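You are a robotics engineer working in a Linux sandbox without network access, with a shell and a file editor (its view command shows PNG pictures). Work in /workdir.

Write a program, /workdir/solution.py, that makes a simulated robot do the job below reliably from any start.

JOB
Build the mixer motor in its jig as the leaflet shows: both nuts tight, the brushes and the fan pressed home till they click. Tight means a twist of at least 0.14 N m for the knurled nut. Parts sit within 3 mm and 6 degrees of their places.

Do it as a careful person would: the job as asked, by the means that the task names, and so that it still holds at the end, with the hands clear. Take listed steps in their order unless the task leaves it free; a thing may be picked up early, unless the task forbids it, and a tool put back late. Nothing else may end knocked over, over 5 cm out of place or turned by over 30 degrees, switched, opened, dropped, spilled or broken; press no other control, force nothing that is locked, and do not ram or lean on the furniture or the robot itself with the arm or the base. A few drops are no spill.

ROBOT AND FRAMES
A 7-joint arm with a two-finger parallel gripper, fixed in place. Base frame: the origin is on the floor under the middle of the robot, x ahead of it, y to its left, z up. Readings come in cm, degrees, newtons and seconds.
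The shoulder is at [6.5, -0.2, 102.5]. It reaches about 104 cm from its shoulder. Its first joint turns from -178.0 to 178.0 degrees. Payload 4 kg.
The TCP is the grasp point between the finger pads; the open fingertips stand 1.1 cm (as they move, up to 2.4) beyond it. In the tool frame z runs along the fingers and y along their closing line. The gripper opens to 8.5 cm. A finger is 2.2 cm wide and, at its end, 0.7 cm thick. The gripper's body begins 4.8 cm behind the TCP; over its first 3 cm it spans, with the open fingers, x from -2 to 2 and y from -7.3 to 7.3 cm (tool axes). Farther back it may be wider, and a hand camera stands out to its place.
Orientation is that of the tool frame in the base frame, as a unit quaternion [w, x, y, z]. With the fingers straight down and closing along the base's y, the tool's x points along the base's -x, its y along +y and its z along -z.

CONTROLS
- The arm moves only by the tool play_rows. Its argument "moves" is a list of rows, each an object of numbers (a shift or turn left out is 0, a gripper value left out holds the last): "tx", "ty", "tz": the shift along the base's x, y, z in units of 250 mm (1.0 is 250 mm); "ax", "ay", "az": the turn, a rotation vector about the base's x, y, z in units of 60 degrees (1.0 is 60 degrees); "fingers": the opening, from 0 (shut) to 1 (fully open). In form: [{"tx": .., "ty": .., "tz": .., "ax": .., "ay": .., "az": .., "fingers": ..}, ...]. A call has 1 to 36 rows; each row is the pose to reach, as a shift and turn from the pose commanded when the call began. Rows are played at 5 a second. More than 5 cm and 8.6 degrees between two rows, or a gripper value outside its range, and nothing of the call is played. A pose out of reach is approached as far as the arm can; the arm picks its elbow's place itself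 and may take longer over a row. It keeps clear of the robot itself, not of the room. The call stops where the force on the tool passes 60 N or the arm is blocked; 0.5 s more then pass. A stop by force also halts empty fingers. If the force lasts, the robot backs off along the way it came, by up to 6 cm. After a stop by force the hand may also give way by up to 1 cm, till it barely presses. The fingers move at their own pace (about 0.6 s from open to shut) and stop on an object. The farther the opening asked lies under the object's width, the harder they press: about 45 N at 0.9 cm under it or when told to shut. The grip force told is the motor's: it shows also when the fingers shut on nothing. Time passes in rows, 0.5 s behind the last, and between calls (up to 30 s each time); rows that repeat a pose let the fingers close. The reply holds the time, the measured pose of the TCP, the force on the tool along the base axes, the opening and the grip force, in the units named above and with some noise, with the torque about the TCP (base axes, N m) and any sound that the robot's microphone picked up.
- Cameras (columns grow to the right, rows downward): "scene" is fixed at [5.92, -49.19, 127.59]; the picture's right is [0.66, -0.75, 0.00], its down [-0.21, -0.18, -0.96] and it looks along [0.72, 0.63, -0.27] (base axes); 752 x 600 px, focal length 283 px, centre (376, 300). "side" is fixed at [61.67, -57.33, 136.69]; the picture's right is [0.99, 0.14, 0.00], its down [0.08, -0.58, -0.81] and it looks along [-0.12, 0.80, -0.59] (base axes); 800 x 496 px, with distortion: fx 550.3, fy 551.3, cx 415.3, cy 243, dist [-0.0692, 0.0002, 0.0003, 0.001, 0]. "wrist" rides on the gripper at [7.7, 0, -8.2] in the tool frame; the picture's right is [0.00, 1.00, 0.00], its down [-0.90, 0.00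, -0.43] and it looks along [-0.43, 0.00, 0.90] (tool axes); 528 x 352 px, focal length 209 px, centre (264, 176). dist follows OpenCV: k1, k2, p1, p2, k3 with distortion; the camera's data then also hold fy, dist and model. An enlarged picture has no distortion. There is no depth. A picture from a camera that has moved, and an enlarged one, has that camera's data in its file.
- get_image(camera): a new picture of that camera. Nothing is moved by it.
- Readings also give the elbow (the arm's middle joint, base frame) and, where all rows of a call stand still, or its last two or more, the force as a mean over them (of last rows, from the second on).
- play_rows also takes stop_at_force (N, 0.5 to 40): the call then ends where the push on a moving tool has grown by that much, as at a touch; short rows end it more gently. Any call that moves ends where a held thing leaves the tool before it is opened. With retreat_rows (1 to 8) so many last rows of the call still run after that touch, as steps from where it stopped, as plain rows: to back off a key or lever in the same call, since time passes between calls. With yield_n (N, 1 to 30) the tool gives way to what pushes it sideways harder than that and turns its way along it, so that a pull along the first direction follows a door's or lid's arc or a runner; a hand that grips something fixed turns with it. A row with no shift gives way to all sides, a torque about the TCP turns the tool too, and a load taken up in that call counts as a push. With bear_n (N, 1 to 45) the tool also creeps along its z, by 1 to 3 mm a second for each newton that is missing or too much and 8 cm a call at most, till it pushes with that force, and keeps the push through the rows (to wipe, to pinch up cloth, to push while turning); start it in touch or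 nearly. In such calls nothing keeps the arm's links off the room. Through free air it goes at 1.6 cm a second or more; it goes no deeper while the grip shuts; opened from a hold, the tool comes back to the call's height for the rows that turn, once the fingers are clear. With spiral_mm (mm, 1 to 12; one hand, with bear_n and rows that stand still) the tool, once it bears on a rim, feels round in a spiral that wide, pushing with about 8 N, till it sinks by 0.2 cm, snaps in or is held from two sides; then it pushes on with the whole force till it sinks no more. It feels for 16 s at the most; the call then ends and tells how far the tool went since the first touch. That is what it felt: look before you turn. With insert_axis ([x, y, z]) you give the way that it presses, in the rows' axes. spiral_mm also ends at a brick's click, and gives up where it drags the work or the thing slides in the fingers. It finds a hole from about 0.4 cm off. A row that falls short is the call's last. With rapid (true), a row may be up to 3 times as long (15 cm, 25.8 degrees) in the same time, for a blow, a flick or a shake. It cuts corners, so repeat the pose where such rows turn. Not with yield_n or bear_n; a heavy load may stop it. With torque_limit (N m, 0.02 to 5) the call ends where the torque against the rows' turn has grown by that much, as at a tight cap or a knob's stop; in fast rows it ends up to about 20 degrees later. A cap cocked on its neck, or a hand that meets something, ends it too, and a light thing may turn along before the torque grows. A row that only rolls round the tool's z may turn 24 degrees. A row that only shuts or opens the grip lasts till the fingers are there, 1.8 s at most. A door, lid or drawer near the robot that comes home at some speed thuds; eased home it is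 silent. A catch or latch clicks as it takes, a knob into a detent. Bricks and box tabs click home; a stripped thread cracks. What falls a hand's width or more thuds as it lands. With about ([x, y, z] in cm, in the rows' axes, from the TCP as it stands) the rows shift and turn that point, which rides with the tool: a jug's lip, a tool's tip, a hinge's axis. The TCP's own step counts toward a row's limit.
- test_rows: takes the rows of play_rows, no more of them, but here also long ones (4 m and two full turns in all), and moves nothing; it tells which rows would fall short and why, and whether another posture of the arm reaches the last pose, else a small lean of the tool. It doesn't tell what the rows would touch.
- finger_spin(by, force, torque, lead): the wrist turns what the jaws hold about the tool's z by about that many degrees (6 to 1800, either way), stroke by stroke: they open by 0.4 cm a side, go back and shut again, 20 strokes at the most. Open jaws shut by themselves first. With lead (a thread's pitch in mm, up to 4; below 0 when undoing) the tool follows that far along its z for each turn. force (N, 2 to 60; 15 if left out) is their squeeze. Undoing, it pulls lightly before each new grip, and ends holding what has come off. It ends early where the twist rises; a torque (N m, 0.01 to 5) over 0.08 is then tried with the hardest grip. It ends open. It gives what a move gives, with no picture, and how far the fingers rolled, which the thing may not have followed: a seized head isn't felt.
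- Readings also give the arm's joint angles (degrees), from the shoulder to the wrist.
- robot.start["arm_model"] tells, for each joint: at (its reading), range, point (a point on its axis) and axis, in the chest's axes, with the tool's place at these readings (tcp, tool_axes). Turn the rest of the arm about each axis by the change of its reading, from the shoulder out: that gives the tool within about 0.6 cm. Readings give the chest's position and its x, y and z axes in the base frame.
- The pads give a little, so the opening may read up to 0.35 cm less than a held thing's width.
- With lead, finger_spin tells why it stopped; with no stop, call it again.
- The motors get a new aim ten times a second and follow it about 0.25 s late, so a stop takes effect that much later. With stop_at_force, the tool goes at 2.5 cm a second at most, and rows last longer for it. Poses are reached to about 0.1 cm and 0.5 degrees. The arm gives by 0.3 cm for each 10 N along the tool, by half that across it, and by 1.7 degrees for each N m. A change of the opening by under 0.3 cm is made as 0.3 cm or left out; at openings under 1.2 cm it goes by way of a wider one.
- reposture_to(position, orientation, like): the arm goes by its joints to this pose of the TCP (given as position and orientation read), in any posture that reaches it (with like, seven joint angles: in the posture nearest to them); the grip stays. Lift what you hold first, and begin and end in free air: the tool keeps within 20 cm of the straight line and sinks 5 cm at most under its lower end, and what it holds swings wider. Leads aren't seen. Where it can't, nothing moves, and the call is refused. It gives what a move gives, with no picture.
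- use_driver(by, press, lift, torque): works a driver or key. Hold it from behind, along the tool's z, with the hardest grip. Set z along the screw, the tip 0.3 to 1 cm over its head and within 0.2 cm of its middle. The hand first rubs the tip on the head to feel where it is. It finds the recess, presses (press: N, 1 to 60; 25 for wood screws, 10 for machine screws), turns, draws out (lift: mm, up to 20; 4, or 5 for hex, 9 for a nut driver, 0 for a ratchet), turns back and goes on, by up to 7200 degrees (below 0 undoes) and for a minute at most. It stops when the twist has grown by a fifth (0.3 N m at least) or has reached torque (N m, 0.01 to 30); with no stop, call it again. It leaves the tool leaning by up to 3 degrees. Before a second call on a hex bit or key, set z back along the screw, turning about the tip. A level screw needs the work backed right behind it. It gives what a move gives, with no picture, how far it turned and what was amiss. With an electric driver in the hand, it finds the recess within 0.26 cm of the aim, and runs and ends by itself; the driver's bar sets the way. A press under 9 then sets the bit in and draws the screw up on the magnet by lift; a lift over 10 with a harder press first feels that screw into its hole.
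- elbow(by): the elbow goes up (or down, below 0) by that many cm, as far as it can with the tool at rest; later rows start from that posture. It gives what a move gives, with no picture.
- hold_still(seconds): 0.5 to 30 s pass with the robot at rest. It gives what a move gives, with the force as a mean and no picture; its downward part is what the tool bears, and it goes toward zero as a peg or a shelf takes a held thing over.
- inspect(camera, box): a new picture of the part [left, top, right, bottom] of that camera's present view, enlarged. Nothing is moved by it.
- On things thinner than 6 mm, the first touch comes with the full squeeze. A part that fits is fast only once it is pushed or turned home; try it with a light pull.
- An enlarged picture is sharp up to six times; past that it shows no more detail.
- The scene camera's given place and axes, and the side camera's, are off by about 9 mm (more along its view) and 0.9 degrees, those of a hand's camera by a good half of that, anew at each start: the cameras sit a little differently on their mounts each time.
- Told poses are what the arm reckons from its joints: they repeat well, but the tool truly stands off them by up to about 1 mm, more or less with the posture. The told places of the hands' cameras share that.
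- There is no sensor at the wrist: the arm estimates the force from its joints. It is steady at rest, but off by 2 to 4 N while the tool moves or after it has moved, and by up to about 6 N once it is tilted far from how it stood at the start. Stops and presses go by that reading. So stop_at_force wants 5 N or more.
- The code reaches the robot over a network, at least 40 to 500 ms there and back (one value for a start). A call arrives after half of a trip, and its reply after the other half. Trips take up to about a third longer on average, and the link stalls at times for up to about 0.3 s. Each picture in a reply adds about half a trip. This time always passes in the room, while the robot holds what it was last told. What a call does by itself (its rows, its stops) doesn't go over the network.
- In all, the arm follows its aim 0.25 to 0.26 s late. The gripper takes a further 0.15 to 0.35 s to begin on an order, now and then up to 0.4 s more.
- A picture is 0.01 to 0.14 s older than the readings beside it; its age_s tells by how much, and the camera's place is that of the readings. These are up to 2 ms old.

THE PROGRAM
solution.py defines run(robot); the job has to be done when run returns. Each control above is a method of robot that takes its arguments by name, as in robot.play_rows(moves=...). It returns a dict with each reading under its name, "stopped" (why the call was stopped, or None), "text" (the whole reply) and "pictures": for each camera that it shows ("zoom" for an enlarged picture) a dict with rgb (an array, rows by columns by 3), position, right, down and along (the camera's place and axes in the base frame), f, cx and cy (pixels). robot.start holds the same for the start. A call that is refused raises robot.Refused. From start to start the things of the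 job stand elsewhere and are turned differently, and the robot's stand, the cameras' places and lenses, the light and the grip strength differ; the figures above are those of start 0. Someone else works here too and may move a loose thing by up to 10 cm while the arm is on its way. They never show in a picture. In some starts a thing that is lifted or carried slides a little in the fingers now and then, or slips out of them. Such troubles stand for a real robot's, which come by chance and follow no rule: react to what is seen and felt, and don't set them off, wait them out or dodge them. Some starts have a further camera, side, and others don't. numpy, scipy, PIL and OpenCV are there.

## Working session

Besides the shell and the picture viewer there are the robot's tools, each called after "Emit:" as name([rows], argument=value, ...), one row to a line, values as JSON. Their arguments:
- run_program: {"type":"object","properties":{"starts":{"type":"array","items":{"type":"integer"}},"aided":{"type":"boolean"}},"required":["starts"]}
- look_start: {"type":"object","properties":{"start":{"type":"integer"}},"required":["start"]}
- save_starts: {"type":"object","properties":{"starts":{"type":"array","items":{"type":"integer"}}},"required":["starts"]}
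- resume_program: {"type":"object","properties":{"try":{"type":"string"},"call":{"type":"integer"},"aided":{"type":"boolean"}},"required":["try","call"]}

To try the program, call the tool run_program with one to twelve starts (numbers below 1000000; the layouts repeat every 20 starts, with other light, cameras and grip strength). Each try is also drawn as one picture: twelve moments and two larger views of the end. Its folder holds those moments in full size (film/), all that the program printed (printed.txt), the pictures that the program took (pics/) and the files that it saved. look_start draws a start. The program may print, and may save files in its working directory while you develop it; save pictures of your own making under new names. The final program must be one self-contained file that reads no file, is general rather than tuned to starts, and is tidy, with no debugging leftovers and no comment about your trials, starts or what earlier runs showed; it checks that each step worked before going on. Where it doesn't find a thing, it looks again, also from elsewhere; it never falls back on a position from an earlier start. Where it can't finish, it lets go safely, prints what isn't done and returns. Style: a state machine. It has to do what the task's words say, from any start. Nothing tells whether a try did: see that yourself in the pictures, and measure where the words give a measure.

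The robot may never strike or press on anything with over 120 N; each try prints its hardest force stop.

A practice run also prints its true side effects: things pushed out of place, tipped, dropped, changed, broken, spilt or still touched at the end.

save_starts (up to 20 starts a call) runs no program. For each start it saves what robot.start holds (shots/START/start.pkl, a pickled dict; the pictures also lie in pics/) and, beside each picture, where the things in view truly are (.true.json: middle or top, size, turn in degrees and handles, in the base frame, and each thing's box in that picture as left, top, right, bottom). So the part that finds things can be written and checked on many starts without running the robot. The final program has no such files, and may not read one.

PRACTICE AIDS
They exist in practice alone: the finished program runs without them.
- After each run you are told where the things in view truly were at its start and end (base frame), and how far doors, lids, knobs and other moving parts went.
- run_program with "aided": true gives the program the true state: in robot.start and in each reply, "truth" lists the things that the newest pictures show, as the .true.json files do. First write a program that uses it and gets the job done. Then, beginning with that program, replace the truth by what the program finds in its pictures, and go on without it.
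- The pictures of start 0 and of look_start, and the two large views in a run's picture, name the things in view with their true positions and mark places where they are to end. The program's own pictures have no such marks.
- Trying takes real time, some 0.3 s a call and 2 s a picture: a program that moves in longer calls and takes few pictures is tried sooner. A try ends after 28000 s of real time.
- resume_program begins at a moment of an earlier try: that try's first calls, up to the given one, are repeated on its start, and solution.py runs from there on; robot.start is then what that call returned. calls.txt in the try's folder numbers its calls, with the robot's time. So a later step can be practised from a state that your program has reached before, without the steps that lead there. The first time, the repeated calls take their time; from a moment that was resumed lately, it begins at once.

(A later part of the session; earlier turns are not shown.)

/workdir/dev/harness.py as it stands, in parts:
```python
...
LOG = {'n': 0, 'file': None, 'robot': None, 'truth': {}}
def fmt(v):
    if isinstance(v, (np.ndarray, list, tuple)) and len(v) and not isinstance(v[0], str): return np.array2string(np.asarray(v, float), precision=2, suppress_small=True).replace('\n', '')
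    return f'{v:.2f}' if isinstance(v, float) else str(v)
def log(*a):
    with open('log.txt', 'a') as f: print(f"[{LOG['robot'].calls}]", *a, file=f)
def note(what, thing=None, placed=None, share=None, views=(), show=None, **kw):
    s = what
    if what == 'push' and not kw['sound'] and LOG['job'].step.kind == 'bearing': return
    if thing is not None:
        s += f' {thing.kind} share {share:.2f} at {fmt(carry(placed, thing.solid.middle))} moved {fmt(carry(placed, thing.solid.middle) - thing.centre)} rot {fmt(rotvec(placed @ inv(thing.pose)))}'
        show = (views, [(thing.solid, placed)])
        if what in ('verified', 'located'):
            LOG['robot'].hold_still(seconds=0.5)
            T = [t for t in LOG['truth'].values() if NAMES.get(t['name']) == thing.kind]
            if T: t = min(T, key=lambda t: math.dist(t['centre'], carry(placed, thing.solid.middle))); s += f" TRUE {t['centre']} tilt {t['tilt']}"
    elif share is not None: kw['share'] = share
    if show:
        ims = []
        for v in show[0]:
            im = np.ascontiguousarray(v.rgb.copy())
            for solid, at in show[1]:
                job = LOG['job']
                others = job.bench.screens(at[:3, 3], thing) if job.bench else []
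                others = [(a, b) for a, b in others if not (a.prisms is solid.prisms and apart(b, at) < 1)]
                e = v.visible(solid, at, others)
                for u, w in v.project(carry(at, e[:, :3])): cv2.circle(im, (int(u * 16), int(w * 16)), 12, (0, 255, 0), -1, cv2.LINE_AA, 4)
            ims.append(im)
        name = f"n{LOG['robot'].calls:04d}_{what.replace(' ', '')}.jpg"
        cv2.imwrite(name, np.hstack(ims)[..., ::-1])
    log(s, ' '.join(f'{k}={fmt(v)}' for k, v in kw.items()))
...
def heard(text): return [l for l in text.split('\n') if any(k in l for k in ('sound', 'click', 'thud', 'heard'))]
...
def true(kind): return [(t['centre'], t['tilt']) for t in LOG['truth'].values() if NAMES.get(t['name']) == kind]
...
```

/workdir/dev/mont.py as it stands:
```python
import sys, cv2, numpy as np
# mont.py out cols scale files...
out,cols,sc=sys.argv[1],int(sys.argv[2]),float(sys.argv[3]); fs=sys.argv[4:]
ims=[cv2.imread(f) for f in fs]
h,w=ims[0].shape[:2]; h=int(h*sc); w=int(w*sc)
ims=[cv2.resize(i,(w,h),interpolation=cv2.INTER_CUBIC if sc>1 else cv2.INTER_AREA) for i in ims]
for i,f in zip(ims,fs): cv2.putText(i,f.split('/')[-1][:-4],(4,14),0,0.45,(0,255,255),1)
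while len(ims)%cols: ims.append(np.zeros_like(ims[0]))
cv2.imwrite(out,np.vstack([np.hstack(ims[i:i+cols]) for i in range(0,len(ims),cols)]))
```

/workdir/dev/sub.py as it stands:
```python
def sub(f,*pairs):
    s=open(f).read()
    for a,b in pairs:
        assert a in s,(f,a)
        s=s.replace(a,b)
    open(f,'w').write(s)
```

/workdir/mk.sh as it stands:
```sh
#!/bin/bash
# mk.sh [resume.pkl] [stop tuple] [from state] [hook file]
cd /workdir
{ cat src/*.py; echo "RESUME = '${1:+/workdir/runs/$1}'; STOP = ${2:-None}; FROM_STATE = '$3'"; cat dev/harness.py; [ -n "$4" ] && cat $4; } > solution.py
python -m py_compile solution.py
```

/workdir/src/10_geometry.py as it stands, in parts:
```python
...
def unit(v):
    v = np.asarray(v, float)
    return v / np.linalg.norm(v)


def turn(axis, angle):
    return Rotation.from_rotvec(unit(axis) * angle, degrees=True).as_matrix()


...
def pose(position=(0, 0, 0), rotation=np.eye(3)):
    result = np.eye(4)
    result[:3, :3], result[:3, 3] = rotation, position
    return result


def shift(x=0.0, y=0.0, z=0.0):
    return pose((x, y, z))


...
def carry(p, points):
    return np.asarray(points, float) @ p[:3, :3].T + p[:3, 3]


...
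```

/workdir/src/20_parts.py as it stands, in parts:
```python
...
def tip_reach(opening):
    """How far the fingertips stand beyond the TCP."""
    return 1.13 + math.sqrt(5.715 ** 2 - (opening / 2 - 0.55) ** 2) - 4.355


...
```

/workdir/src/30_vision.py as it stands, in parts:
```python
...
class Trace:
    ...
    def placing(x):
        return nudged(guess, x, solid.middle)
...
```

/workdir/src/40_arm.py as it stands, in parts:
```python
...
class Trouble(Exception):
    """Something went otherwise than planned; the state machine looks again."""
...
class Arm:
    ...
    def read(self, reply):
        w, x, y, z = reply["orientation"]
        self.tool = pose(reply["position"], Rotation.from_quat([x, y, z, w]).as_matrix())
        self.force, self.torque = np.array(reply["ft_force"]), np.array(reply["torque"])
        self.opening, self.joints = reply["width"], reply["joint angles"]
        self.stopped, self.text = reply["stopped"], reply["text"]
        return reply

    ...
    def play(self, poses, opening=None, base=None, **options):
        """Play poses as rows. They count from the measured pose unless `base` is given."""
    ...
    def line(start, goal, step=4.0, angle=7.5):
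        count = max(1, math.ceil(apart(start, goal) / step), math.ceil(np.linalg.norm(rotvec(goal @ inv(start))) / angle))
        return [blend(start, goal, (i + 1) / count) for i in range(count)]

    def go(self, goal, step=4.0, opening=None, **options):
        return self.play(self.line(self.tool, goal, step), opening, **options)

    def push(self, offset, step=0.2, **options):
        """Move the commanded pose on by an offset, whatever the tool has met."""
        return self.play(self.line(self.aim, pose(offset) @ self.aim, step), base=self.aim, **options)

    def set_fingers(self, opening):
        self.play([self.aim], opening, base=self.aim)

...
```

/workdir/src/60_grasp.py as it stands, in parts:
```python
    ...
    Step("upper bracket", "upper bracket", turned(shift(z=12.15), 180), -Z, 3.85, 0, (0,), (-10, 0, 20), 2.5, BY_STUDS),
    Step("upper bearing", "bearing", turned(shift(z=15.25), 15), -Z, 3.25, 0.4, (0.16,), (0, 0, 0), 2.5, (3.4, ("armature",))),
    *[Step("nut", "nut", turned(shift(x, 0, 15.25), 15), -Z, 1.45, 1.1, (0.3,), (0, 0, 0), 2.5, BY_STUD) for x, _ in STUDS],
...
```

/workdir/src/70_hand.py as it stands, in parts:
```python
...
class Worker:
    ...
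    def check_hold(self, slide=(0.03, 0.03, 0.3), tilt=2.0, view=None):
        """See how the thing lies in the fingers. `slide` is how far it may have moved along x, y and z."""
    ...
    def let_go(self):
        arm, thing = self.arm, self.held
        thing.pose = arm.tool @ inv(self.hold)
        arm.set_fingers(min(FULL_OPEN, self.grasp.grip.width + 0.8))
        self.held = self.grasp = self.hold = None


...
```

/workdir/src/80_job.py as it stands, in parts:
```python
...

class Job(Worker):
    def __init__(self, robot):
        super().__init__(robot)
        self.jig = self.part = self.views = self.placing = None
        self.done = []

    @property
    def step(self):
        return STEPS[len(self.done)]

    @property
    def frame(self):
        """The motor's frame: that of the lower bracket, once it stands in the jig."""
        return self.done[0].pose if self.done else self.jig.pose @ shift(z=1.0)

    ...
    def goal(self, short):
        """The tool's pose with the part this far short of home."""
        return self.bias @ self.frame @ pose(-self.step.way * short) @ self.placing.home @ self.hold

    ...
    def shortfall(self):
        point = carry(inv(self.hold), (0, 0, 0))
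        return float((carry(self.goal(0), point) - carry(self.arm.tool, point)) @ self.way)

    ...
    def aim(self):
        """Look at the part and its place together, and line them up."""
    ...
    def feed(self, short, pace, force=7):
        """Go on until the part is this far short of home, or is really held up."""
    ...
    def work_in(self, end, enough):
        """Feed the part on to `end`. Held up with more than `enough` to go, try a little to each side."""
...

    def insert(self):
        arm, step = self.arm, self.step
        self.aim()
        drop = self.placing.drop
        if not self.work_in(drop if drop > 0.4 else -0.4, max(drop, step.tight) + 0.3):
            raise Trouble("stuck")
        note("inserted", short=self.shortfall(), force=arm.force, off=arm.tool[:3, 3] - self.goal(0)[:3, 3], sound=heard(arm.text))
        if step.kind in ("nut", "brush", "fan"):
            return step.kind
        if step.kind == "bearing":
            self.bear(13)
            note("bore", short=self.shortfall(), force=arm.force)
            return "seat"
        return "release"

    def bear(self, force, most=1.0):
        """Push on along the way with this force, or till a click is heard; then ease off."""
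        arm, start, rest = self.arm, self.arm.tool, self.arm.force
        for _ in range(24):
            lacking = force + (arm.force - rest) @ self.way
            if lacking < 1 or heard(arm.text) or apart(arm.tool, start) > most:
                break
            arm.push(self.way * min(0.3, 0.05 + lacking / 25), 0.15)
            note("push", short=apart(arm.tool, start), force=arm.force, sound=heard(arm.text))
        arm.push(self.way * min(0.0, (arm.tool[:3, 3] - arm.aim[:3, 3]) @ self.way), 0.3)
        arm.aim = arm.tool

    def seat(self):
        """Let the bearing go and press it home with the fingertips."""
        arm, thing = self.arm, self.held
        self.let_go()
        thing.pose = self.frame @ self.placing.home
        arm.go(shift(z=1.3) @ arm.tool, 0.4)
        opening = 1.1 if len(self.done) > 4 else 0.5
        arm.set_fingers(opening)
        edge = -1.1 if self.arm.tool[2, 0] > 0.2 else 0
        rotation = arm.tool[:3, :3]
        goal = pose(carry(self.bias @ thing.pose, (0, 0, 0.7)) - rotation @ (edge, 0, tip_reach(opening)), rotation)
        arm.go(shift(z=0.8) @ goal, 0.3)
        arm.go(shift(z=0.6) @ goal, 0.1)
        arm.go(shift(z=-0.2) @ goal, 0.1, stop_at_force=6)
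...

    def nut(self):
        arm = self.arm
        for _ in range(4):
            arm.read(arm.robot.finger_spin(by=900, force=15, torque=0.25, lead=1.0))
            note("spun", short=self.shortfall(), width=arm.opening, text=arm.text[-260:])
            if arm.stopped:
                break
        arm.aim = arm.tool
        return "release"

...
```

Emit:
resume_program(try="runs/022_start0", call=328, aided=true)

```text
start 0: the program ran to its end; ended at 707 s after 80 calls; force stops 0; side effects: mix bearing1 is still touched; picture: runs/023_start0/film.png
truly, at the start (base frame, cm): lower bracket middle [65.4, 28.6, 80.3], turned -40.0 degrees; sealed bearing middle [48.6, 6.5, 73.7], turned -92.0 degrees; mixer armature middle [45.2, 65.8, 73.8], turned 61.0 degrees; air baffle middle [43.6, 53.8, 72.8], turned 18.0 degrees; field coil middle [53.5, 39.3, 75.6], turned -100.0 degrees; upper bracket middle [41.6, 28.5, 73.7], turned -44.0 degrees; sealed bearing middle [48.4, 0.5, 73.7], turned -92.0 degrees; spacer sleeve middle [65.8, 19.4, 74.1], turned -167.0 degrees; spacer sleeve middle [57.8, 27.0, 74.1], turned -179.0 degrees; knurled nut middle [77.9, -7.8, 72.8], turned -47.0 degrees; carbon brush middle [65.5, 6.0, 72.7], turned -93.0 degrees; knurled nut middle [48.3, -12.9, 72.8], turned 24.0 degrees; carbon brush middle [62.4, -4.5, 72.7], turned -75.0 degrees; cooling fan middle [57.1, -10.6, 72.8], turned 50.0 degrees; drilled block middle [55.8, 55.0, 73.2], turned -90.0 degrees
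truly, at the end (base frame, cm): lower bracket middle [49.9, 25.0, 81.3], turned -90.0 degrees; mixer armature middle [49.8, 25.0, 83.0], turned 75.0 degrees; air baffle middle [49.8, 25.0, 77.5], turned 90.0 degrees; field coil middle [49.9, 25.0, 80.9], turned -90.0 degrees; upper bracket middle [49.8, 25.0, 87.1], turned -90.0 degrees; sealed bearing middle [49.8, 24.9, 92.0], turned -120.0 degrees; spacer sleeve middle [49.8, 28.9, 85.5], turned -120.0 degrees; spacer sleeve middle [49.9, 21.0, 85.5], turned -150.0 degrees; knurled nut middle [77.9, -7.8, 72.8], turned -47.0 degrees; carbon brush middle [65.5, 6.0, 72.7], turned -93.0 degrees; knurled nut middle [48.3, -12.9, 72.8], turned 24.0 degrees; carbon brush middle [62.4, -4.5, 72.7], turned -75.0 degrees; cooling fan middle [57.1, -10.6, 72.8], turned 50.0 degrees; parts board middle [44.9, 0.6, 73.0], turned -91.0 degrees; drilled block middle [55.8, 55.0, 73.2], turned -90.0 degrees; leaflet middle [85.3, 25.1, 85.3], turned -91.0 degrees
done 8 insert
```

```bash
cd /workdir && ./lg 023 "pre-grasp" 400
```

```text
[328] grasp cost=1.14 pitch=0 hold=[0.  0.  2.7] polar=[ 0.8  42.38 76.05 -0.   -0.    0.  ]
[335] closed width=2.19 want=2.20 force=[-0.4 -3.4  0.7] err=[ 0.01  0.04 -0.01]
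[336] in hand bearing share 0.79 at [48.35  0.67 73.66] moved [-0.03  0.1  -0.04] rot [ 0.1  -0.07  0.04] x=[-0.06  0.01  0.    0.   -0.07  0.  ]
[338] in hand bearing share 0.81 at [48.29  0.65 77.66] moved [-0.06 -0.02  4.  ] rot [-0.01  0.88  0.01] x=[-0.   -0.    0.01  0.   -0.86 -0.  ]
[338] placing cost=1.08 drop=0.16 polar=[ 29.84  50.47  90.99  -0.61  -0.14 -57.34]
[340] in hand bearing share 0.81 at [49.85 25.23 94.39] moved [ 1.56 24.58 16.73] rot [ -0.14  -0.33 -28.8 ] x=[-0.   -0.   -0.    0.   -0.57 -0.  ]
[341] anchor x=[ 0.03 -0.05 -0.01 -0.    0.   -0.  ] share=0.59
[344] aimed errs=[0.04 0.06 0.03]
[346] held up short=3.05 force=[-0.5 -2.5  1.5] tries=0
[350] held up short=3.02 force=[ 1.  -2.5 -0.2] tries=1
[354] held up short=3.00 force=[-0.1 -2.9 -0.6] tries=2
[358] held up short=3.01 force=[ 1.7 -2.2 -0.2] tries=3
[362] held up short=2.99 force=[-0.2 -1.1  0.9] tries=4
[366] held up short=3.01 force=[-0.6 -2.3 -1.6] tries=5
[370] held up short=2.99 force=[-0.2 -3.3 -1. ] tries=6
[374] held up short=2.99 force=[-1.  -2.6 -0.1] tries=7
[378] held up short=3.01 force=[-0.4 -2.2 -0.8] tries=8
[382] held up short=2.99 force=[ 0.6 -1.3 -1.6] tries=9
[386] held up short=3.01 force=[ 0.2 -2.5 -2.1] tries=10
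[390] held up short=3.00 force=[ 0.6 -3.9 -0.4] tries=11
[394] held up short=2.99 force=[-0.7 -3.4 -0.6] tries=12
[398] held up short=2.99 force=[-1.  -1.2  0.9] tries=13
[402] held up short=2.99 force=[ 0.6 -2.5  1.2] tries=14
[406] held up short=3.00 force=[ 1.3 -1.8  0.4] tries=15
[408] Traceback (most recent call last):
  File "solution.py", line 1490, in run
    state = job.advance(state) if hasattr(job, 'advance') else getattr(job, state)()
                                                               ~~~~~~~~~~~~~~~~~~~^^
  File "solution.py", line 1327, in insert
    raise Trouble("stuck")
<run_path>.Trouble: stuck
```

```bash
cd /workdir && ls runs/023_start0 runs/023_start0/film && python dev/mont.py /tmp/m1.png 2 1.3 runs/023_start0/n0340_inhand.jpg runs/023_start0/n0341_anchor.jpg
```

```text
runs/023_start0:
calls.txt
film
film.png
log.txt
n0330_pre-grasp.jpg
n0336_inhand.jpg
n0338_inhand.jpg
n0340_inhand.jpg
n0341_anchor.jpg
pics
printed.txt
s0328_8_pick.pkl
s0337_8_bring.pkl
s0339_8_insert.pkl
solution.py

runs/023_start0/film:
00_417s.png
01_439s.png
02_466s.png
03_493s.png
04_525s.png
05_553s.png
06_553s.png
07_582s.png
08_613s.png
09_646s.png
10_682s.png
11_707s.png
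```

View /tmp/m1.png

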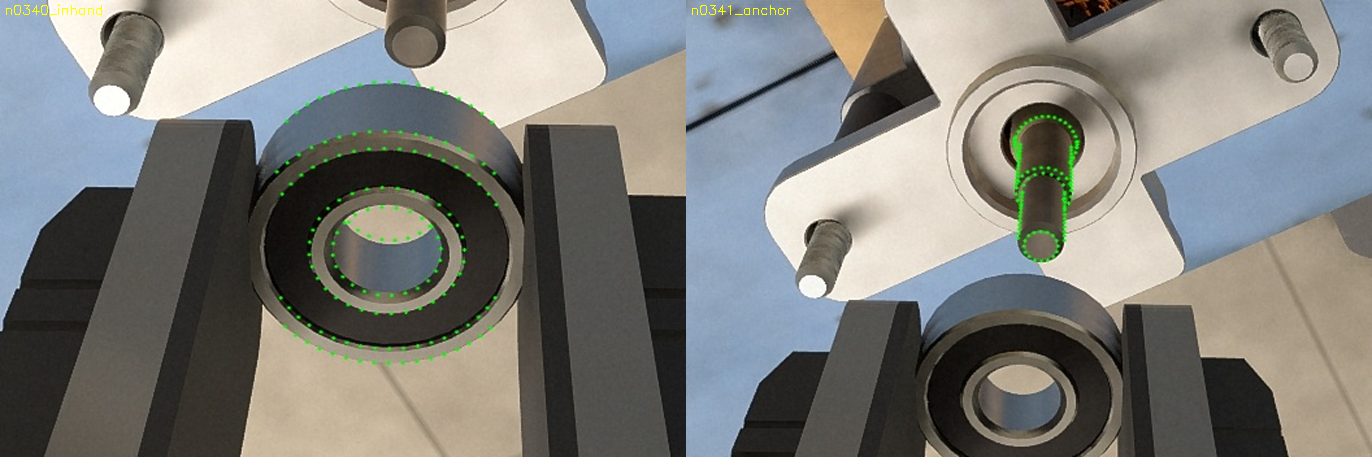

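View /workdir/runs/023_start0/film.png

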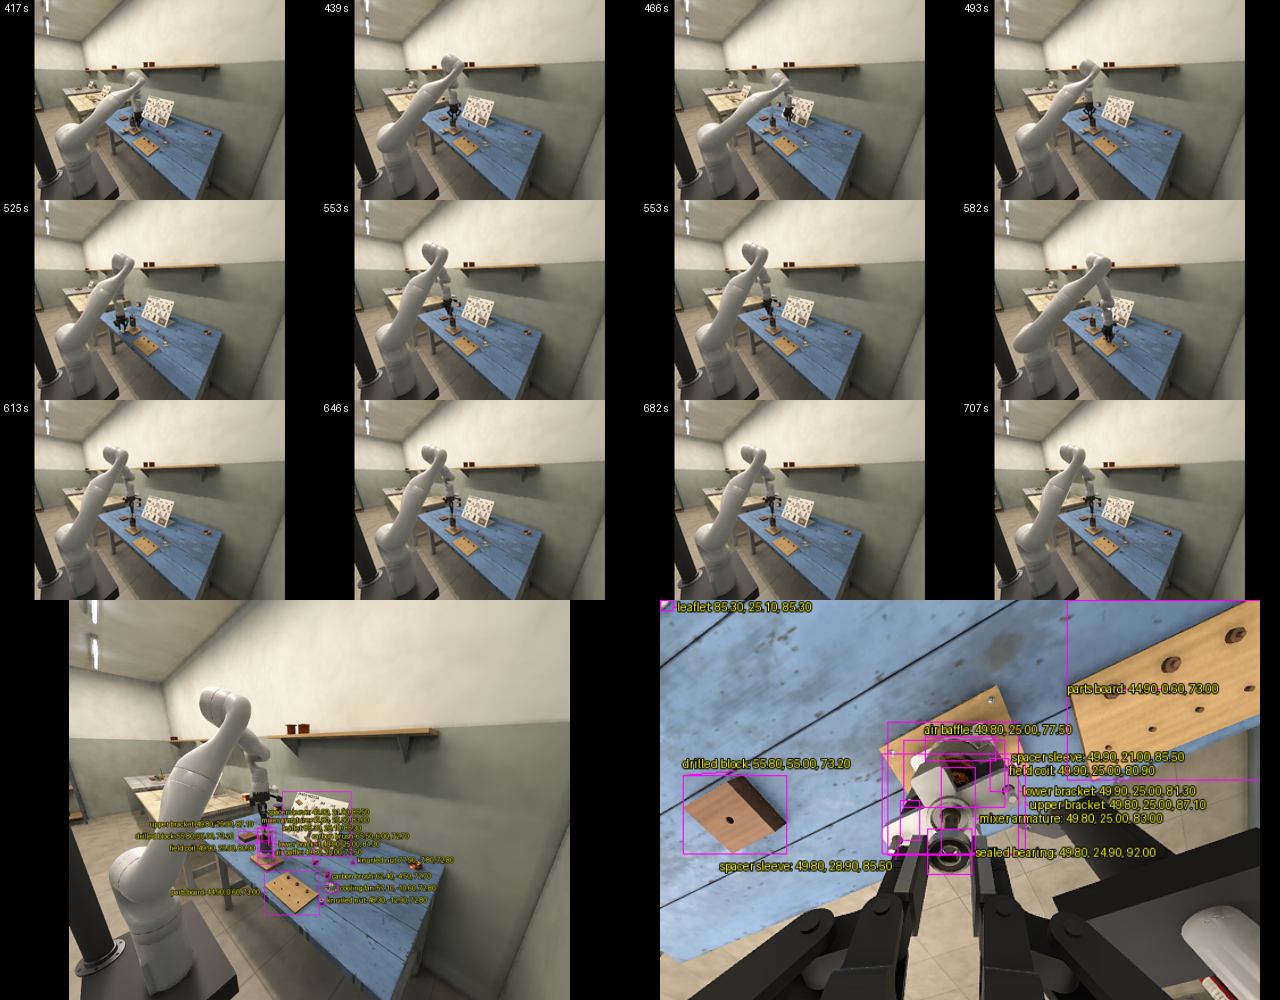

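```bash
cd /workdir && cat > dev/h_t.py <<'EOF'
def hook(job, state):
    arm = job.arm
    job.aim()
    job.feed(job.step.lead - 0.8, 0.1, 7)
    arm.read(arm.robot.hold_still(seconds=0.5))
    log(job.shortfall(), arm.force, arm.torque, true('bearing')[-1], true('armature'))
    job.check_hold()
    arm.aim = arm.tool
    for i in range(30):
        arm.push(job.way * 0.15)
        log('push', round(job.shortfall(), 2), arm.force, heard(arm.text), fmt(arm.tool[:3, 3] - job.goal(0)[:3, 3]))
        if arm.force[2] > 30: break
    job.check_hold()
    arm.read(arm.robot.hold_still(seconds=0.5))
    log(true('bearing')[-1], true('armature'))
    return None
EOF
./mk.sh 023_start0/s0339_8_insert.pkl None "" dev/h_t.py
```

```text
(no output)
```

Emit:
resume_program(try="runs/023_start0", call=339, aided=true)

```text
start 0: the program ran to its end; ended at 632 s after 44 calls; force stops 0; side effects: mix head is still touched; mix bearing1 is still touched; picture: runs/024_start0/film.png
truly, at the start (base frame, cm): lower bracket middle [65.4, 28.6, 80.3], turned -40.0 degrees; sealed bearing middle [48.6, 6.5, 73.7], turned -92.0 degrees; mixer armature middle [45.2, 65.8, 73.8], turned 61.0 degrees; air baffle middle [43.6, 53.8, 72.8], turned 18.0 degrees; field coil middle [53.5, 39.3, 75.6], turned -100.0 degrees; upper bracket middle [41.6, 28.5, 73.7], turned -44.0 degrees; sealed bearing middle [48.4, 0.5, 73.7], turned -92.0 degrees; spacer sleeve middle [65.8, 19.4, 74.1], turned -167.0 degrees; spacer sleeve middle [57.8, 27.0, 74.1], turned -179.0 degrees; knurled nut middle [77.9, -7.8, 72.8], turned -47.0 degrees; carbon brush middle [65.5, 6.0, 72.7], turned -93.0 degrees; knurled nut middle [48.3, -12.9, 72.8], turned 24.0 degrees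; carbon brush middle [62.4, -4.5, 72.7], turned -75.0 degrees; cooling fan middle [57.1, -10.6, 72.8], turned 50.0 degrees; drilled block middle [55.8, 55.0, 73.2], turned -90.0 degrees
truly, at the end (base frame, cm): lower bracket middle [50.0, 25.0, 81.4], turned -90.0 degrees; mixer armature middle [50.0, 25.1, 82.6], turned 72.0 degrees; air baffle middle [49.9, 25.1, 77.6], turned 90.0 degrees; field coil middle [50.0, 25.1, 80.9], turned -90.0 degrees; upper bracket middle [50.1, 25.1, 87.0], turned -90.0 degrees; sealed bearing middle [50.3, 25.2, 91.1], turned -132.0 degrees; spacer sleeve middle [50.0, 29.0, 85.5], turned -120.0 degrees; spacer sleeve middle [50.1, 21.2, 85.5], turned -150.0 degrees; knurled nut middle [77.9, -7.8, 72.8], turned -47.0 degrees; carbon brush middle [65.5, 6.0, 72.7], turned -93.0 degrees; knurled nut middle [48.3, -12.9, 72.8], turned 24.0 degrees; carbon brush middle [62.4, -4.5, 72.7], turned -75.0 degrees; cooling fan middle [57.1, -10.6, 72.8], turned 50.0 degrees; parts board middle [44.9, 0.6, 73.0], turned -91.0 degrees; drilled block middle [55.8, 55.0, 73.2], turned -90.0 degrees; leaflet middle [85.3, 25.1, 85.3], turned -91.0 degrees
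done 8 None
```

```bash
cd /workdir && ./lg 024 "pre-grasp" 200
```

```text
[340] in hand bearing share 0.81 at [49.85 25.21 94.37] moved [ 1.56 24.56 16.71] rot [ -0.16  -0.42 -28.8 ] x=[-0.   -0.   -0.01  0.01 -0.48 -0.  ]
[341] anchor x=[ 0.04 -0.08 -0.01 -0.    0.   -0.  ] share=0.59
[347] aimed errs=[0.06 0.03 0.1  0.09 0.07 0.06]
[350] 3.020882063177134 [-1.  -3.6  0.5] [ 0.31 -0.32 -0.01] ([50.0, 25.0, 91.7], 1) [([49.9, 25.0, 82.7], 0)]
[351] in hand bearing share 0.78 at [49.88 25.11 91.64] moved [ 0.03 -0.1  -2.73] rot [-0.1  -0.31  0.26] x=[-0.   -0.   -0.    0.    0.02 -0.  ]
[352] push 3.02 [-1.3 -3.4  3. ] [] [0.08 0.03 3.02]
[353] push 3.02 [-1.4 -3.6  6.3] [] [0.11 0.05 3.02]
[354] push 3.01 [-1.  -3.3  7.8] [] [0.09 0.04 3.01]
[355] push 3.02 [-2.2 -3.5 11.2] [] [0.15 0.08 3.02]
[356] push 3.02 [-1.9 -3.6 12.5] [] [0.16 0.09 3.02]
[357] push 3.02 [-2.  -3.6 15.5] [] [0.2  0.11 3.02]
[358] push 3.0 [-2.3 -4.5 16.4] [] [0.14 0.13 3.  ]
[359] push 2.97 [-1.8 -4.  18.8] [] [0.22 0.17 2.97]
[360] push 2.99 [-1.8 -4.2 21.1] [] [0.28 0.17 2.99]
[361] push 2.87 [-0.7 -4.8 21.2] [] [0.2  0.2  2.87]
[362] push 2.75 [-1.  -4.7 23.1] [] [0.29 0.17 2.75]
[363] push 2.63 [-0.3 -4.8 22.7] [] [0.19 0.19 2.63]
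[364] push 2.36 [-0.3 -3.7 21.6] [] [0.21 0.17 2.36]
[365] push 2.27 [-0.4 -3.4 21.2] [] [0.23 0.19 2.27]
[366] push 2.03 [-0.5 -3.6 20.1] [] [0.24 0.16 2.03]
[367] push 1.89 [-0.4 -3.2 19.9] [] [0.28 0.18 1.89]
[368] push 1.74 [-1.6 -3.3 20.3] [] [0.21 0.16 1.74]
[369] push 1.71 [-1.3 -3.2 22.4] [] [0.23 0.16 1.71]
[370] push 1.66 [-1.6 -4.2 25.2] [] [0.31 0.17 1.66]
[371] push 1.63 [-1.5 -4.4 25.2] [] [0.31 0.18 1.63]
[372] push 1.44 [-1.2 -4.4 25. ] [] [0.26 0.23 1.44]
[373] push 1.37 [-0.9 -5.6 24.8] [] [0.35 0.23 1.37]
[374] push 1.2 [-0.8 -4.8 25.8] [] [0.29 0.24 1.2 ]
[375] push 1.13 [-1.4 -4.9 25.8] [] [0.32 0.22 1.13]
[376] push 0.92 [-0.7 -5.5 26. ] [] [0.33 0.25 0.92]
[377] push 0.75 [-0.2 -3.9 26.3] [] [0.31 0.23 0.75]
[378] push 0.61 [ 0.  -4.9 26. ] [] [0.33 0.26 0.61]
[379] push 0.45 [-0.2 -4.6 26.4] [] [0.3  0.22 0.45]
[380] push 0.28 [-0.5 -4.6 25.8] [] [0.33 0.24 0.28]
[381] push 0.22 [-0.5 -5.5 28.6] [] [0.28 0.23 0.22]
[382] in hand bearing share 0.19 at [50.15 25.35 88.66] moved [ 0.27  0.24 -2.98] rot [ 0.45 -0.58 -0.03] x=[-0.   -0.   -0.19  0.   -0.06  0.  ]
[383] ([50.3, 25.2, 91.1], 7) [([50.0, 25.1, 82.6], 1)]
```

```bash
cd /workdir && ls runs/024_start0/pics | tail -8; python dev/mont.py /tmp/m1.png 2 1.3 runs/024_start0/n0351_inhand.jpg runs/024_start0/n0382_inhand.jpg; grep -il leaflet runs/*/log.txt; ls runs/00[2-7]*/ | head -60
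```

```text
388_zoom.json
388_zoom.png
389_zoom.json
389_zoom.png
400_zoom.json
400_zoom.png
431_zoom.json
431_zoom.png
runs/002_start0/:
calls.txt
film.png
printed.txt
solution.py

runs/003_start0/:
calls.txt
film.png
pics
printed.txt
solution.py

runs/004_start0/:
calls.txt
film.png
panel01.png
panel02.png
panel03.png
panel04.png
panel05.png
panel06.png
panel07.png
panel08.png
panel09.png
panel10.png
panel11.png
panel12.png
panel13.png
panel14.png
printed.txt
solution.py

runs/005_start0/:
arm0.png
arm1.png
baffle0.png
baffle1.png
bear0.png
bear1.png
block0.png
block1.png
board0.png
board1.png
brush0.png
brush1.png
calls.txt
coil0.png
coil1.png
fan0.png
fan1.png
film.png
jig0.png
jig1.png
lower0.png
lower1.png
nut0.png
nut1.png
printed.txt
sleeve0.png
```

View /tmp/m1.png

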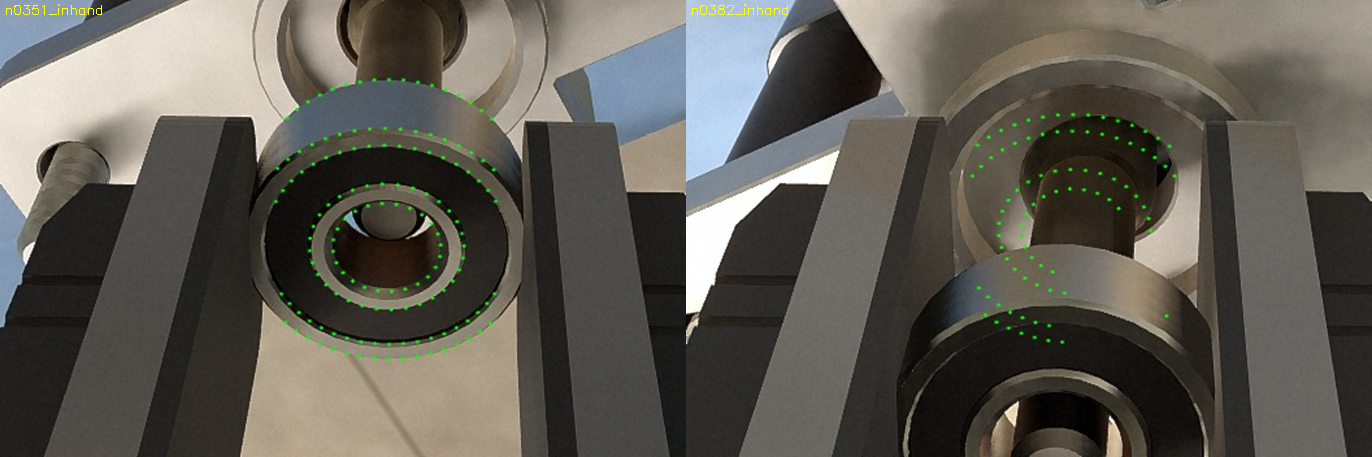

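```bash
cd /workdir && python dev/mont.py /tmp/m1.png 3 0.9 runs/004_start0/panel{03,06,09,10,11,12}.png
```

```text
(no output)
```

View /tmp/m1.png

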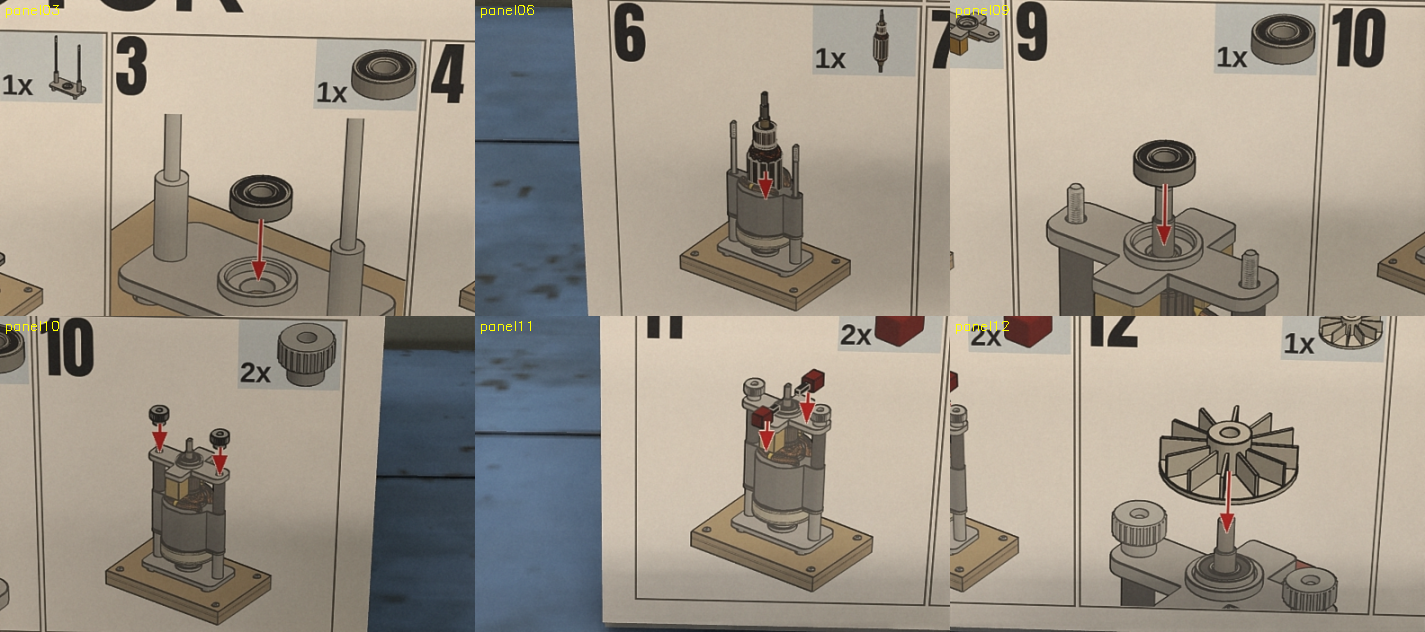

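```bash
cd /workdir && cat > dev/h_t.py <<'EOF'
def hook(job, state):
    arm = job.arm
    job.aim()
    job.feed(job.step.lead - 0.8, 0.1, 7)
    def T():
        arm.read(arm.robot.hold_still(seconds=0.5))
        return [t for t in true('bearing') if t[0][2] > 80][-1], true('armature')[-1]
    log(job.shortfall(), arm.force, T())
    thing = job.held
    job.let_go()
    log('released', T())
    arm.go(shift(z=1.5) @ arm.tool, 0.4)
    arm.set_fingers(1.1)
    rotation = arm.tool[:3, :3]
    goal = pose(carry(thing.pose, (0, 0, 0.7)) - rotation @ (0, 0, tip_reach(1.1)), rotation)
    arm.go(shift(z=0.3) @ goal, 0.2)
    log('over', T())
    arm.go(shift(z=-3.3) @ goal, 0.1, stop_at_force=6)
    arm.aim = arm.tool
    for i in range(36):
        arm.push(job.way * 0.2)
        log('push', arm.force, heard(arm.text), fmt(arm.tool[:3, 3] - goal[:3, 3]))
        if arm.force[2] > 45: break
    log(T())
    arm.go(shift(z=5) @ arm.tool, 0.4)
    log(T())
    return None
EOF
./mk.sh 023_start0/s0339_8_insert.pkl None "" dev/h_t.py
```

```text
(no output)
```

Emit:
resume_program(try="runs/023_start0", call=339, aided=true)

```text
start 0: the program ran to its end; ended at 644 s after 50 calls; force stops 0; side effects: none; picture: runs/025_start0/film.png
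truly, at the start (base frame, cm): lower bracket middle [65.4, 28.6, 80.3], turned -40.0 degrees; sealed bearing middle [48.6, 6.5, 73.7], turned -92.0 degrees; mixer armature middle [45.2, 65.8, 73.8], turned 61.0 degrees; air baffle middle [43.6, 53.8, 72.8], turned 18.0 degrees; field coil middle [53.5, 39.3, 75.6], turned -100.0 degrees; upper bracket middle [41.6, 28.5, 73.7], turned -44.0 degrees; sealed bearing middle [48.4, 0.5, 73.7], turned -92.0 degrees; spacer sleeve middle [65.8, 19.4, 74.1], turned -167.0 degrees; spacer sleeve middle [57.8, 27.0, 74.1], turned -179.0 degrees; knurled nut middle [77.9, -7.8, 72.8], turned -47.0 degrees; carbon brush middle [65.5, 6.0, 72.7], turned -93.0 degrees; knurled nut middle [48.3, -12.9, 72.8], turned 24.0 degrees; carbon brush middle [62.4, -4.5, 72.7], turned -75.0 degrees; cooling fan middle [57.1, -10.6, 72.8], turned 50.0 degrees; drilled block middle [55.8, 55.0, 73.2], turned -90.0 degrees
truly, at the end (base frame, cm): lower bracket middle [49.8, 25.0, 81.3], turned -90.0 degrees; mixer armature middle [49.8, 25.0, 82.6], turned 74.0 degrees; air baffle middle [49.8, 25.1, 77.5], turned 90.0 degrees; field coil middle [49.8, 25.1, 80.9], turned -90.0 degrees; upper bracket middle [49.9, 25.1, 86.9], turned -90.0 degrees; sealed bearing middle [49.8, 25.0, 88.9], turned -120.0 degrees; spacer sleeve middle [49.8, 29.0, 85.5], turned -120.0 degrees; spacer sleeve middle [49.9, 21.1, 85.5], turned -150.0 degrees; knurled nut middle [77.9, -7.8, 72.8], turned -47.0 degrees; carbon brush middle [65.5, 6.0, 72.7], turned -93.0 degrees; knurled nut middle [48.3, -12.9, 72.8], turned 24.0 degrees; carbon brush middle [62.4, -4.5, 72.7], turned -75.0 degrees; cooling fan middle [57.1, -10.6, 72.8], turned 50.0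 degrees; parts board middle [44.9, 0.6, 73.0], turned -91.0 degrees; drilled block middle [55.8, 55.0, 73.2], turned -90.0 degrees; leaflet middle [85.3, 25.1, 85.3], turned -91.0 degrees
done 8 None
```

```bash
cd /workdir && ./lg 025 "pre-grasp" 200
```

```text
[340] in hand bearing share 0.81 at [49.85 25.21 94.37] moved [ 1.56 24.56 16.71] rot [ -0.16  -0.42 -28.8 ] x=[-0.01 -0.   -0.01  0.   -0.49 -0.  ]
[341] anchor x=[ 0.04 -0.08 -0.01 -0.    0.   -0.  ] share=0.60
[347] aimed errs=[0.03 0.05 0.06 0.07 0.09 0.06]
[350] 3.0408082785485058 [-1.3 -1.8  1.5] (([50.0, 25.0, 91.7], 1), ([49.8, 25.0, 82.6], 0))
[352] released (([49.9, 25.0, 91.7], 1), ([49.8, 25.0, 82.6], 0))
[356] over (([49.9, 25.0, 91.7], 1), ([49.8, 25.0, 82.6], 0))
[358] push [-0.5 -2.5  1. ] [] [-0.   -0.01  0.01]
[359] push [-0.9 -2.9  3.9] [] [0.05 0.01 0.01]
[360] push [-0.9 -2.7  7.2] [] [0.07 0.01 0.01]
[361] push [-0.9 -2.7 10.4] [] [0.09 0.09 0.01]
[362] push [-0.4 -2.8 13.1] [] [ 0.12  0.08 -0.  ]
[363] push [-1.7 -2.6 16.1] [] [ 0.17  0.11 -0.03]
[364] push [-1.6 -2.5 18.1] [] [ 0.21  0.13 -0.04]
[365] push [-1.8 -2.7 21.4] [] [ 0.18  0.14 -0.07]
[366] push [-1.7 -1.6 23.5] [] [ 0.2   0.15 -0.17]
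[367] push [-1.3 -3.  23.9] [] [ 0.21  0.17 -0.35]
[368] push [-0.7 -3.  23.6] [] [ 0.25  0.15 -0.56]
[369] push [-1.  -3.4 23.9] [] [ 0.24  0.18 -0.76]
[370] push [-1.4 -3.1 23.3] [] [ 0.27  0.15 -0.93]
[371] push [-1.4 -3.4 24.4] [] [ 0.28  0.17 -1.17]
[372] push [-1.2 -3.1 24.5] [] [ 0.23  0.17 -1.34]
[373] push [-0.8 -1.9 24.2] [] [ 0.26  0.18 -1.58]
[374] push [-2.4 -1.8 24.2] [] [ 0.25  0.17 -1.8 ]
[375] push [-2.8 -1.8 23.7] [] [ 0.17  0.16 -2.  ]
[376] push [-2.3 -2.  24.2] [] [ 0.25  0.17 -2.16]
[377] push [-2.2 -0.7 25.1] [] [ 0.24  0.17 -2.35]
[378] push [-1.9 -1.3 25.8] [] [ 0.29  0.17 -2.56]
[379] push [-2.2 -2.  25.6] [] [ 0.29  0.17 -2.72]
[380] push [-1.8 -2.5 28. ] [] [ 0.24  0.17 -2.73]
[381] push [-2.7 -3.4 33.5] [] [ 0.33  0.17 -2.74]
[382] push [-2.7 -3.6 34.5] [] [ 0.36  0.17 -2.76]
[383] push [-2.6 -4.1 37.7] [] [ 0.39  0.14 -2.79]
[384] push [-2.8 -4.7 41. ] [] [ 0.43  0.22 -2.83]
[385] push [-3.5 -4.6 42.8] [] [ 0.47  0.25 -2.83]
[386] push [-3.4 -4.4 46. ] [] [ 0.5   0.24 -2.86]
[387] (([50.5, 25.2, 88.9], 2), ([50.2, 25.1, 82.6], 2))
[389] (([49.8, 25.0, 88.9], 2), ([49.8, 25.0, 82.6], 0))
```

```bash
cd /workdir && python - <<'EOF'
s=open('src/80_job.py').read()
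a=s.index("    def insert("); b=s.index("    def nut(")
s=s[:a]+'''    def insert(self):
        arm, step = self.arm, self.step
        self.aim()
        drop = self.placing.drop
        if not self.work_in(drop if drop > 0.4 else -0.4, max(drop, step.tight) + 0.25):
            raise Trouble("stuck")
        note("inserted", short=self.shortfall(), force=arm.force, off=arm.tool[:3, 3] - self.goal(0)[:3, 3], sound=heard(arm.text))
        if step.kind in ("nut", "brush", "fan"):
            return step.kind
        if step.kind == "bearing":
            self.press(self.goal(0), 12)
            return "seat"
        return "release"

    def press(self, home, most, slack=None):
        """Push toward this pose of the tool, on its line, till a click is heard or the force is `most`; then ease off.

        Held up by more than `slack`, the tool feels round in a small circle. Returns whether it clicked.
        """
        arm, way, side = self.arm, self.way, unit(np.cross(self.way, self.frame[:3, 0]))
        arm.aim, start, rest = arm.tool, arm.tool, arm.force
        offsets, offset, sliding = iter(CIRCLES), np.zeros(3), False
        for _ in range(70):
            error = home[:3, 3] + offset - arm.tool[:3, 3]
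            ahead, lacking = error @ way, most - (rest - arm.force) @ way
            note("push", short=ahead, off=error - way * ahead, force=arm.force, sound=heard(arm.text))
            if heard(arm.text) or ahead < -0.45:
                break
            if lacking < 1.5:
                radius, angle = next(offsets, (None, None))
                if slack is None or ahead < slack or radius is None:
                    break
                error = error - offset
                offset = turn(way, angle) @ side * radius
                error = error + offset
            stride = np.clip(lacking / 20, -0.1, 0.55 if sliding and ahead > 1.1 else 0.25)
            before = arm.tool[:3, 3]
            arm.push(way * stride + 0.8 * (error - way * ahead), 0.2)
            sliding = (arm.tool[:3, 3] - before) @ way > 0.6 * stride > 0
        clicked = bool(heard(arm.text))
        eased_off = pose(way * ((arm.tool[:3, 3] - start[:3, 3]) @ way) + offset) @ start
        arm.play(arm.line(arm.aim, eased_off, 0.4), base=arm.aim)
        return clicked

    def seat(self):
        """Let the bearing go and press it home with the fingertips."""
        arm, thing = self.arm, self.held
        short = self.shortfall()
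        self.let_go()
        thing.pose = self.frame @ self.placing.home
        arm.go(shift(z=1.3) @ arm.tool, 0.4)
        opening = 1.1 if len(self.done) > 4 else 0.5
        arm.set_fingers(opening)
        edge = -1.1 if self.arm.tool[2, 0] > 0.2 else 0
        rotation = arm.tool[:3, :3]
        goal = pose(carry(self.bias @ thing.pose, (0, 0, 0.7)) - rotation @ (edge, 0, tip_reach(opening)), rotation)
        arm.go(shift(z=short + 0.5) @ goal, 0.3)
        arm.go(shift(z=short + 0.3) @ goal, 0.1)
        arm.go(shift(z=-0.2) @ goal, 0.1, stop_at_force=6)
        self.press(goal, 42, 0.15)
        note("seated", off=arm.tool[:3, 3] - goal[:3, 3])
        arm.go(shift(z=4) @ arm.tool, 0.8)
        return "verify"

'''+s[b:]
s=s.replace("\n\n\nclass Job(Worker):","\nCIRCLES = [(radius, angle) for radius in (0.1, 0.2) for angle in range(0, 360, 45)]\n\n\nclass Job(Worker):")
open('src/80_job.py','w').write(s)
exec(open('dev/sub.py').read())
sub('src/60_grasp.py',("-Z, 3.25, 0.4,","-Z, 3.25, 3.05,"))
sub('dev/harness.py',("    if what == 'push' and not kw['sound'] and LOG['job'].step.kind == 'bearing': return\n",""))
EOF
./mk.sh 023_start0/s0339_8_insert.pkl "(10,'locate')"
```

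```text
(no output)
```

Emit:
resume_program(try="runs/023_start0", call=339, aided=true)

```text
start 0: the program ran to its end; ended at 891 s after 101 calls; force stops 0; side effects: none; picture: runs/026_start0/film.png
truly, at the start (base frame, cm): lower bracket middle [65.4, 28.6, 80.3], turned -40.0 degrees; sealed bearing middle [48.6, 6.5, 73.7], turned -92.0 degrees; mixer armature middle [45.2, 65.8, 73.8], turned 61.0 degrees; air baffle middle [43.6, 53.8, 72.8], turned 18.0 degrees; field coil middle [53.5, 39.3, 75.6], turned -100.0 degrees; upper bracket middle [41.6, 28.5, 73.7], turned -44.0 degrees; sealed bearing middle [48.4, 0.5, 73.7], turned -92.0 degrees; spacer sleeve middle [65.8, 19.4, 74.1], turned -167.0 degrees; spacer sleeve middle [57.8, 27.0, 74.1], turned -179.0 degrees; knurled nut middle [77.9, -7.8, 72.8], turned -47.0 degrees; carbon brush middle [65.5, 6.0, 72.7], turned -93.0 degrees; knurled nut middle [48.3, -12.9, 72.8], turned 24.0 degrees; carbon brush middle [62.4, -4.5, 72.7], turned -75.0 degrees; cooling fan middle [57.1, -10.6, 72.8], turned 50.0 degrees; drilled block middle [55.8, 55.0, 73.2], turned -90.0 degrees
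truly, at the end (base frame, cm): lower bracket middle [49.8, 25.0, 81.3], turned -90.0 degrees; mixer armature middle [49.8, 25.0, 82.6], turned 75.0 degrees; air baffle middle [49.8, 25.0, 77.5], turned 90.0 degrees; field coil middle [49.8, 25.1, 80.9], turned -90.0 degrees; upper bracket middle [49.8, 25.0, 86.9], turned -90.0 degrees; sealed bearing middle [49.8, 25.0, 88.9], turned -120.0 degrees; spacer sleeve middle [49.8, 28.9, 85.5], turned -121.0 degrees; spacer sleeve middle [49.8, 21.1, 85.5], turned -150.0 degrees; knurled nut middle [77.9, -7.8, 72.8], turned -47.0 degrees; carbon brush middle [65.5, 6.0, 72.7], turned -93.0 degrees; knurled nut middle [49.8, 21.1, 89.0], turned 64.0 degrees; carbon brush middle [62.4, -4.5, 72.7], turned -75.0 degrees; cooling fan middle [57.1, -10.6, 72.8], turned 50.0 degrees; parts board middle [44.9, 0.6, 73.0], turned -91.0 degrees; leaflet middle [85.3, 25.1, 85.3], turned -91.0 degrees; drilled block middle [55.8, 55.0, 73.2], turned -90.0 degrees
done 10 locate
```

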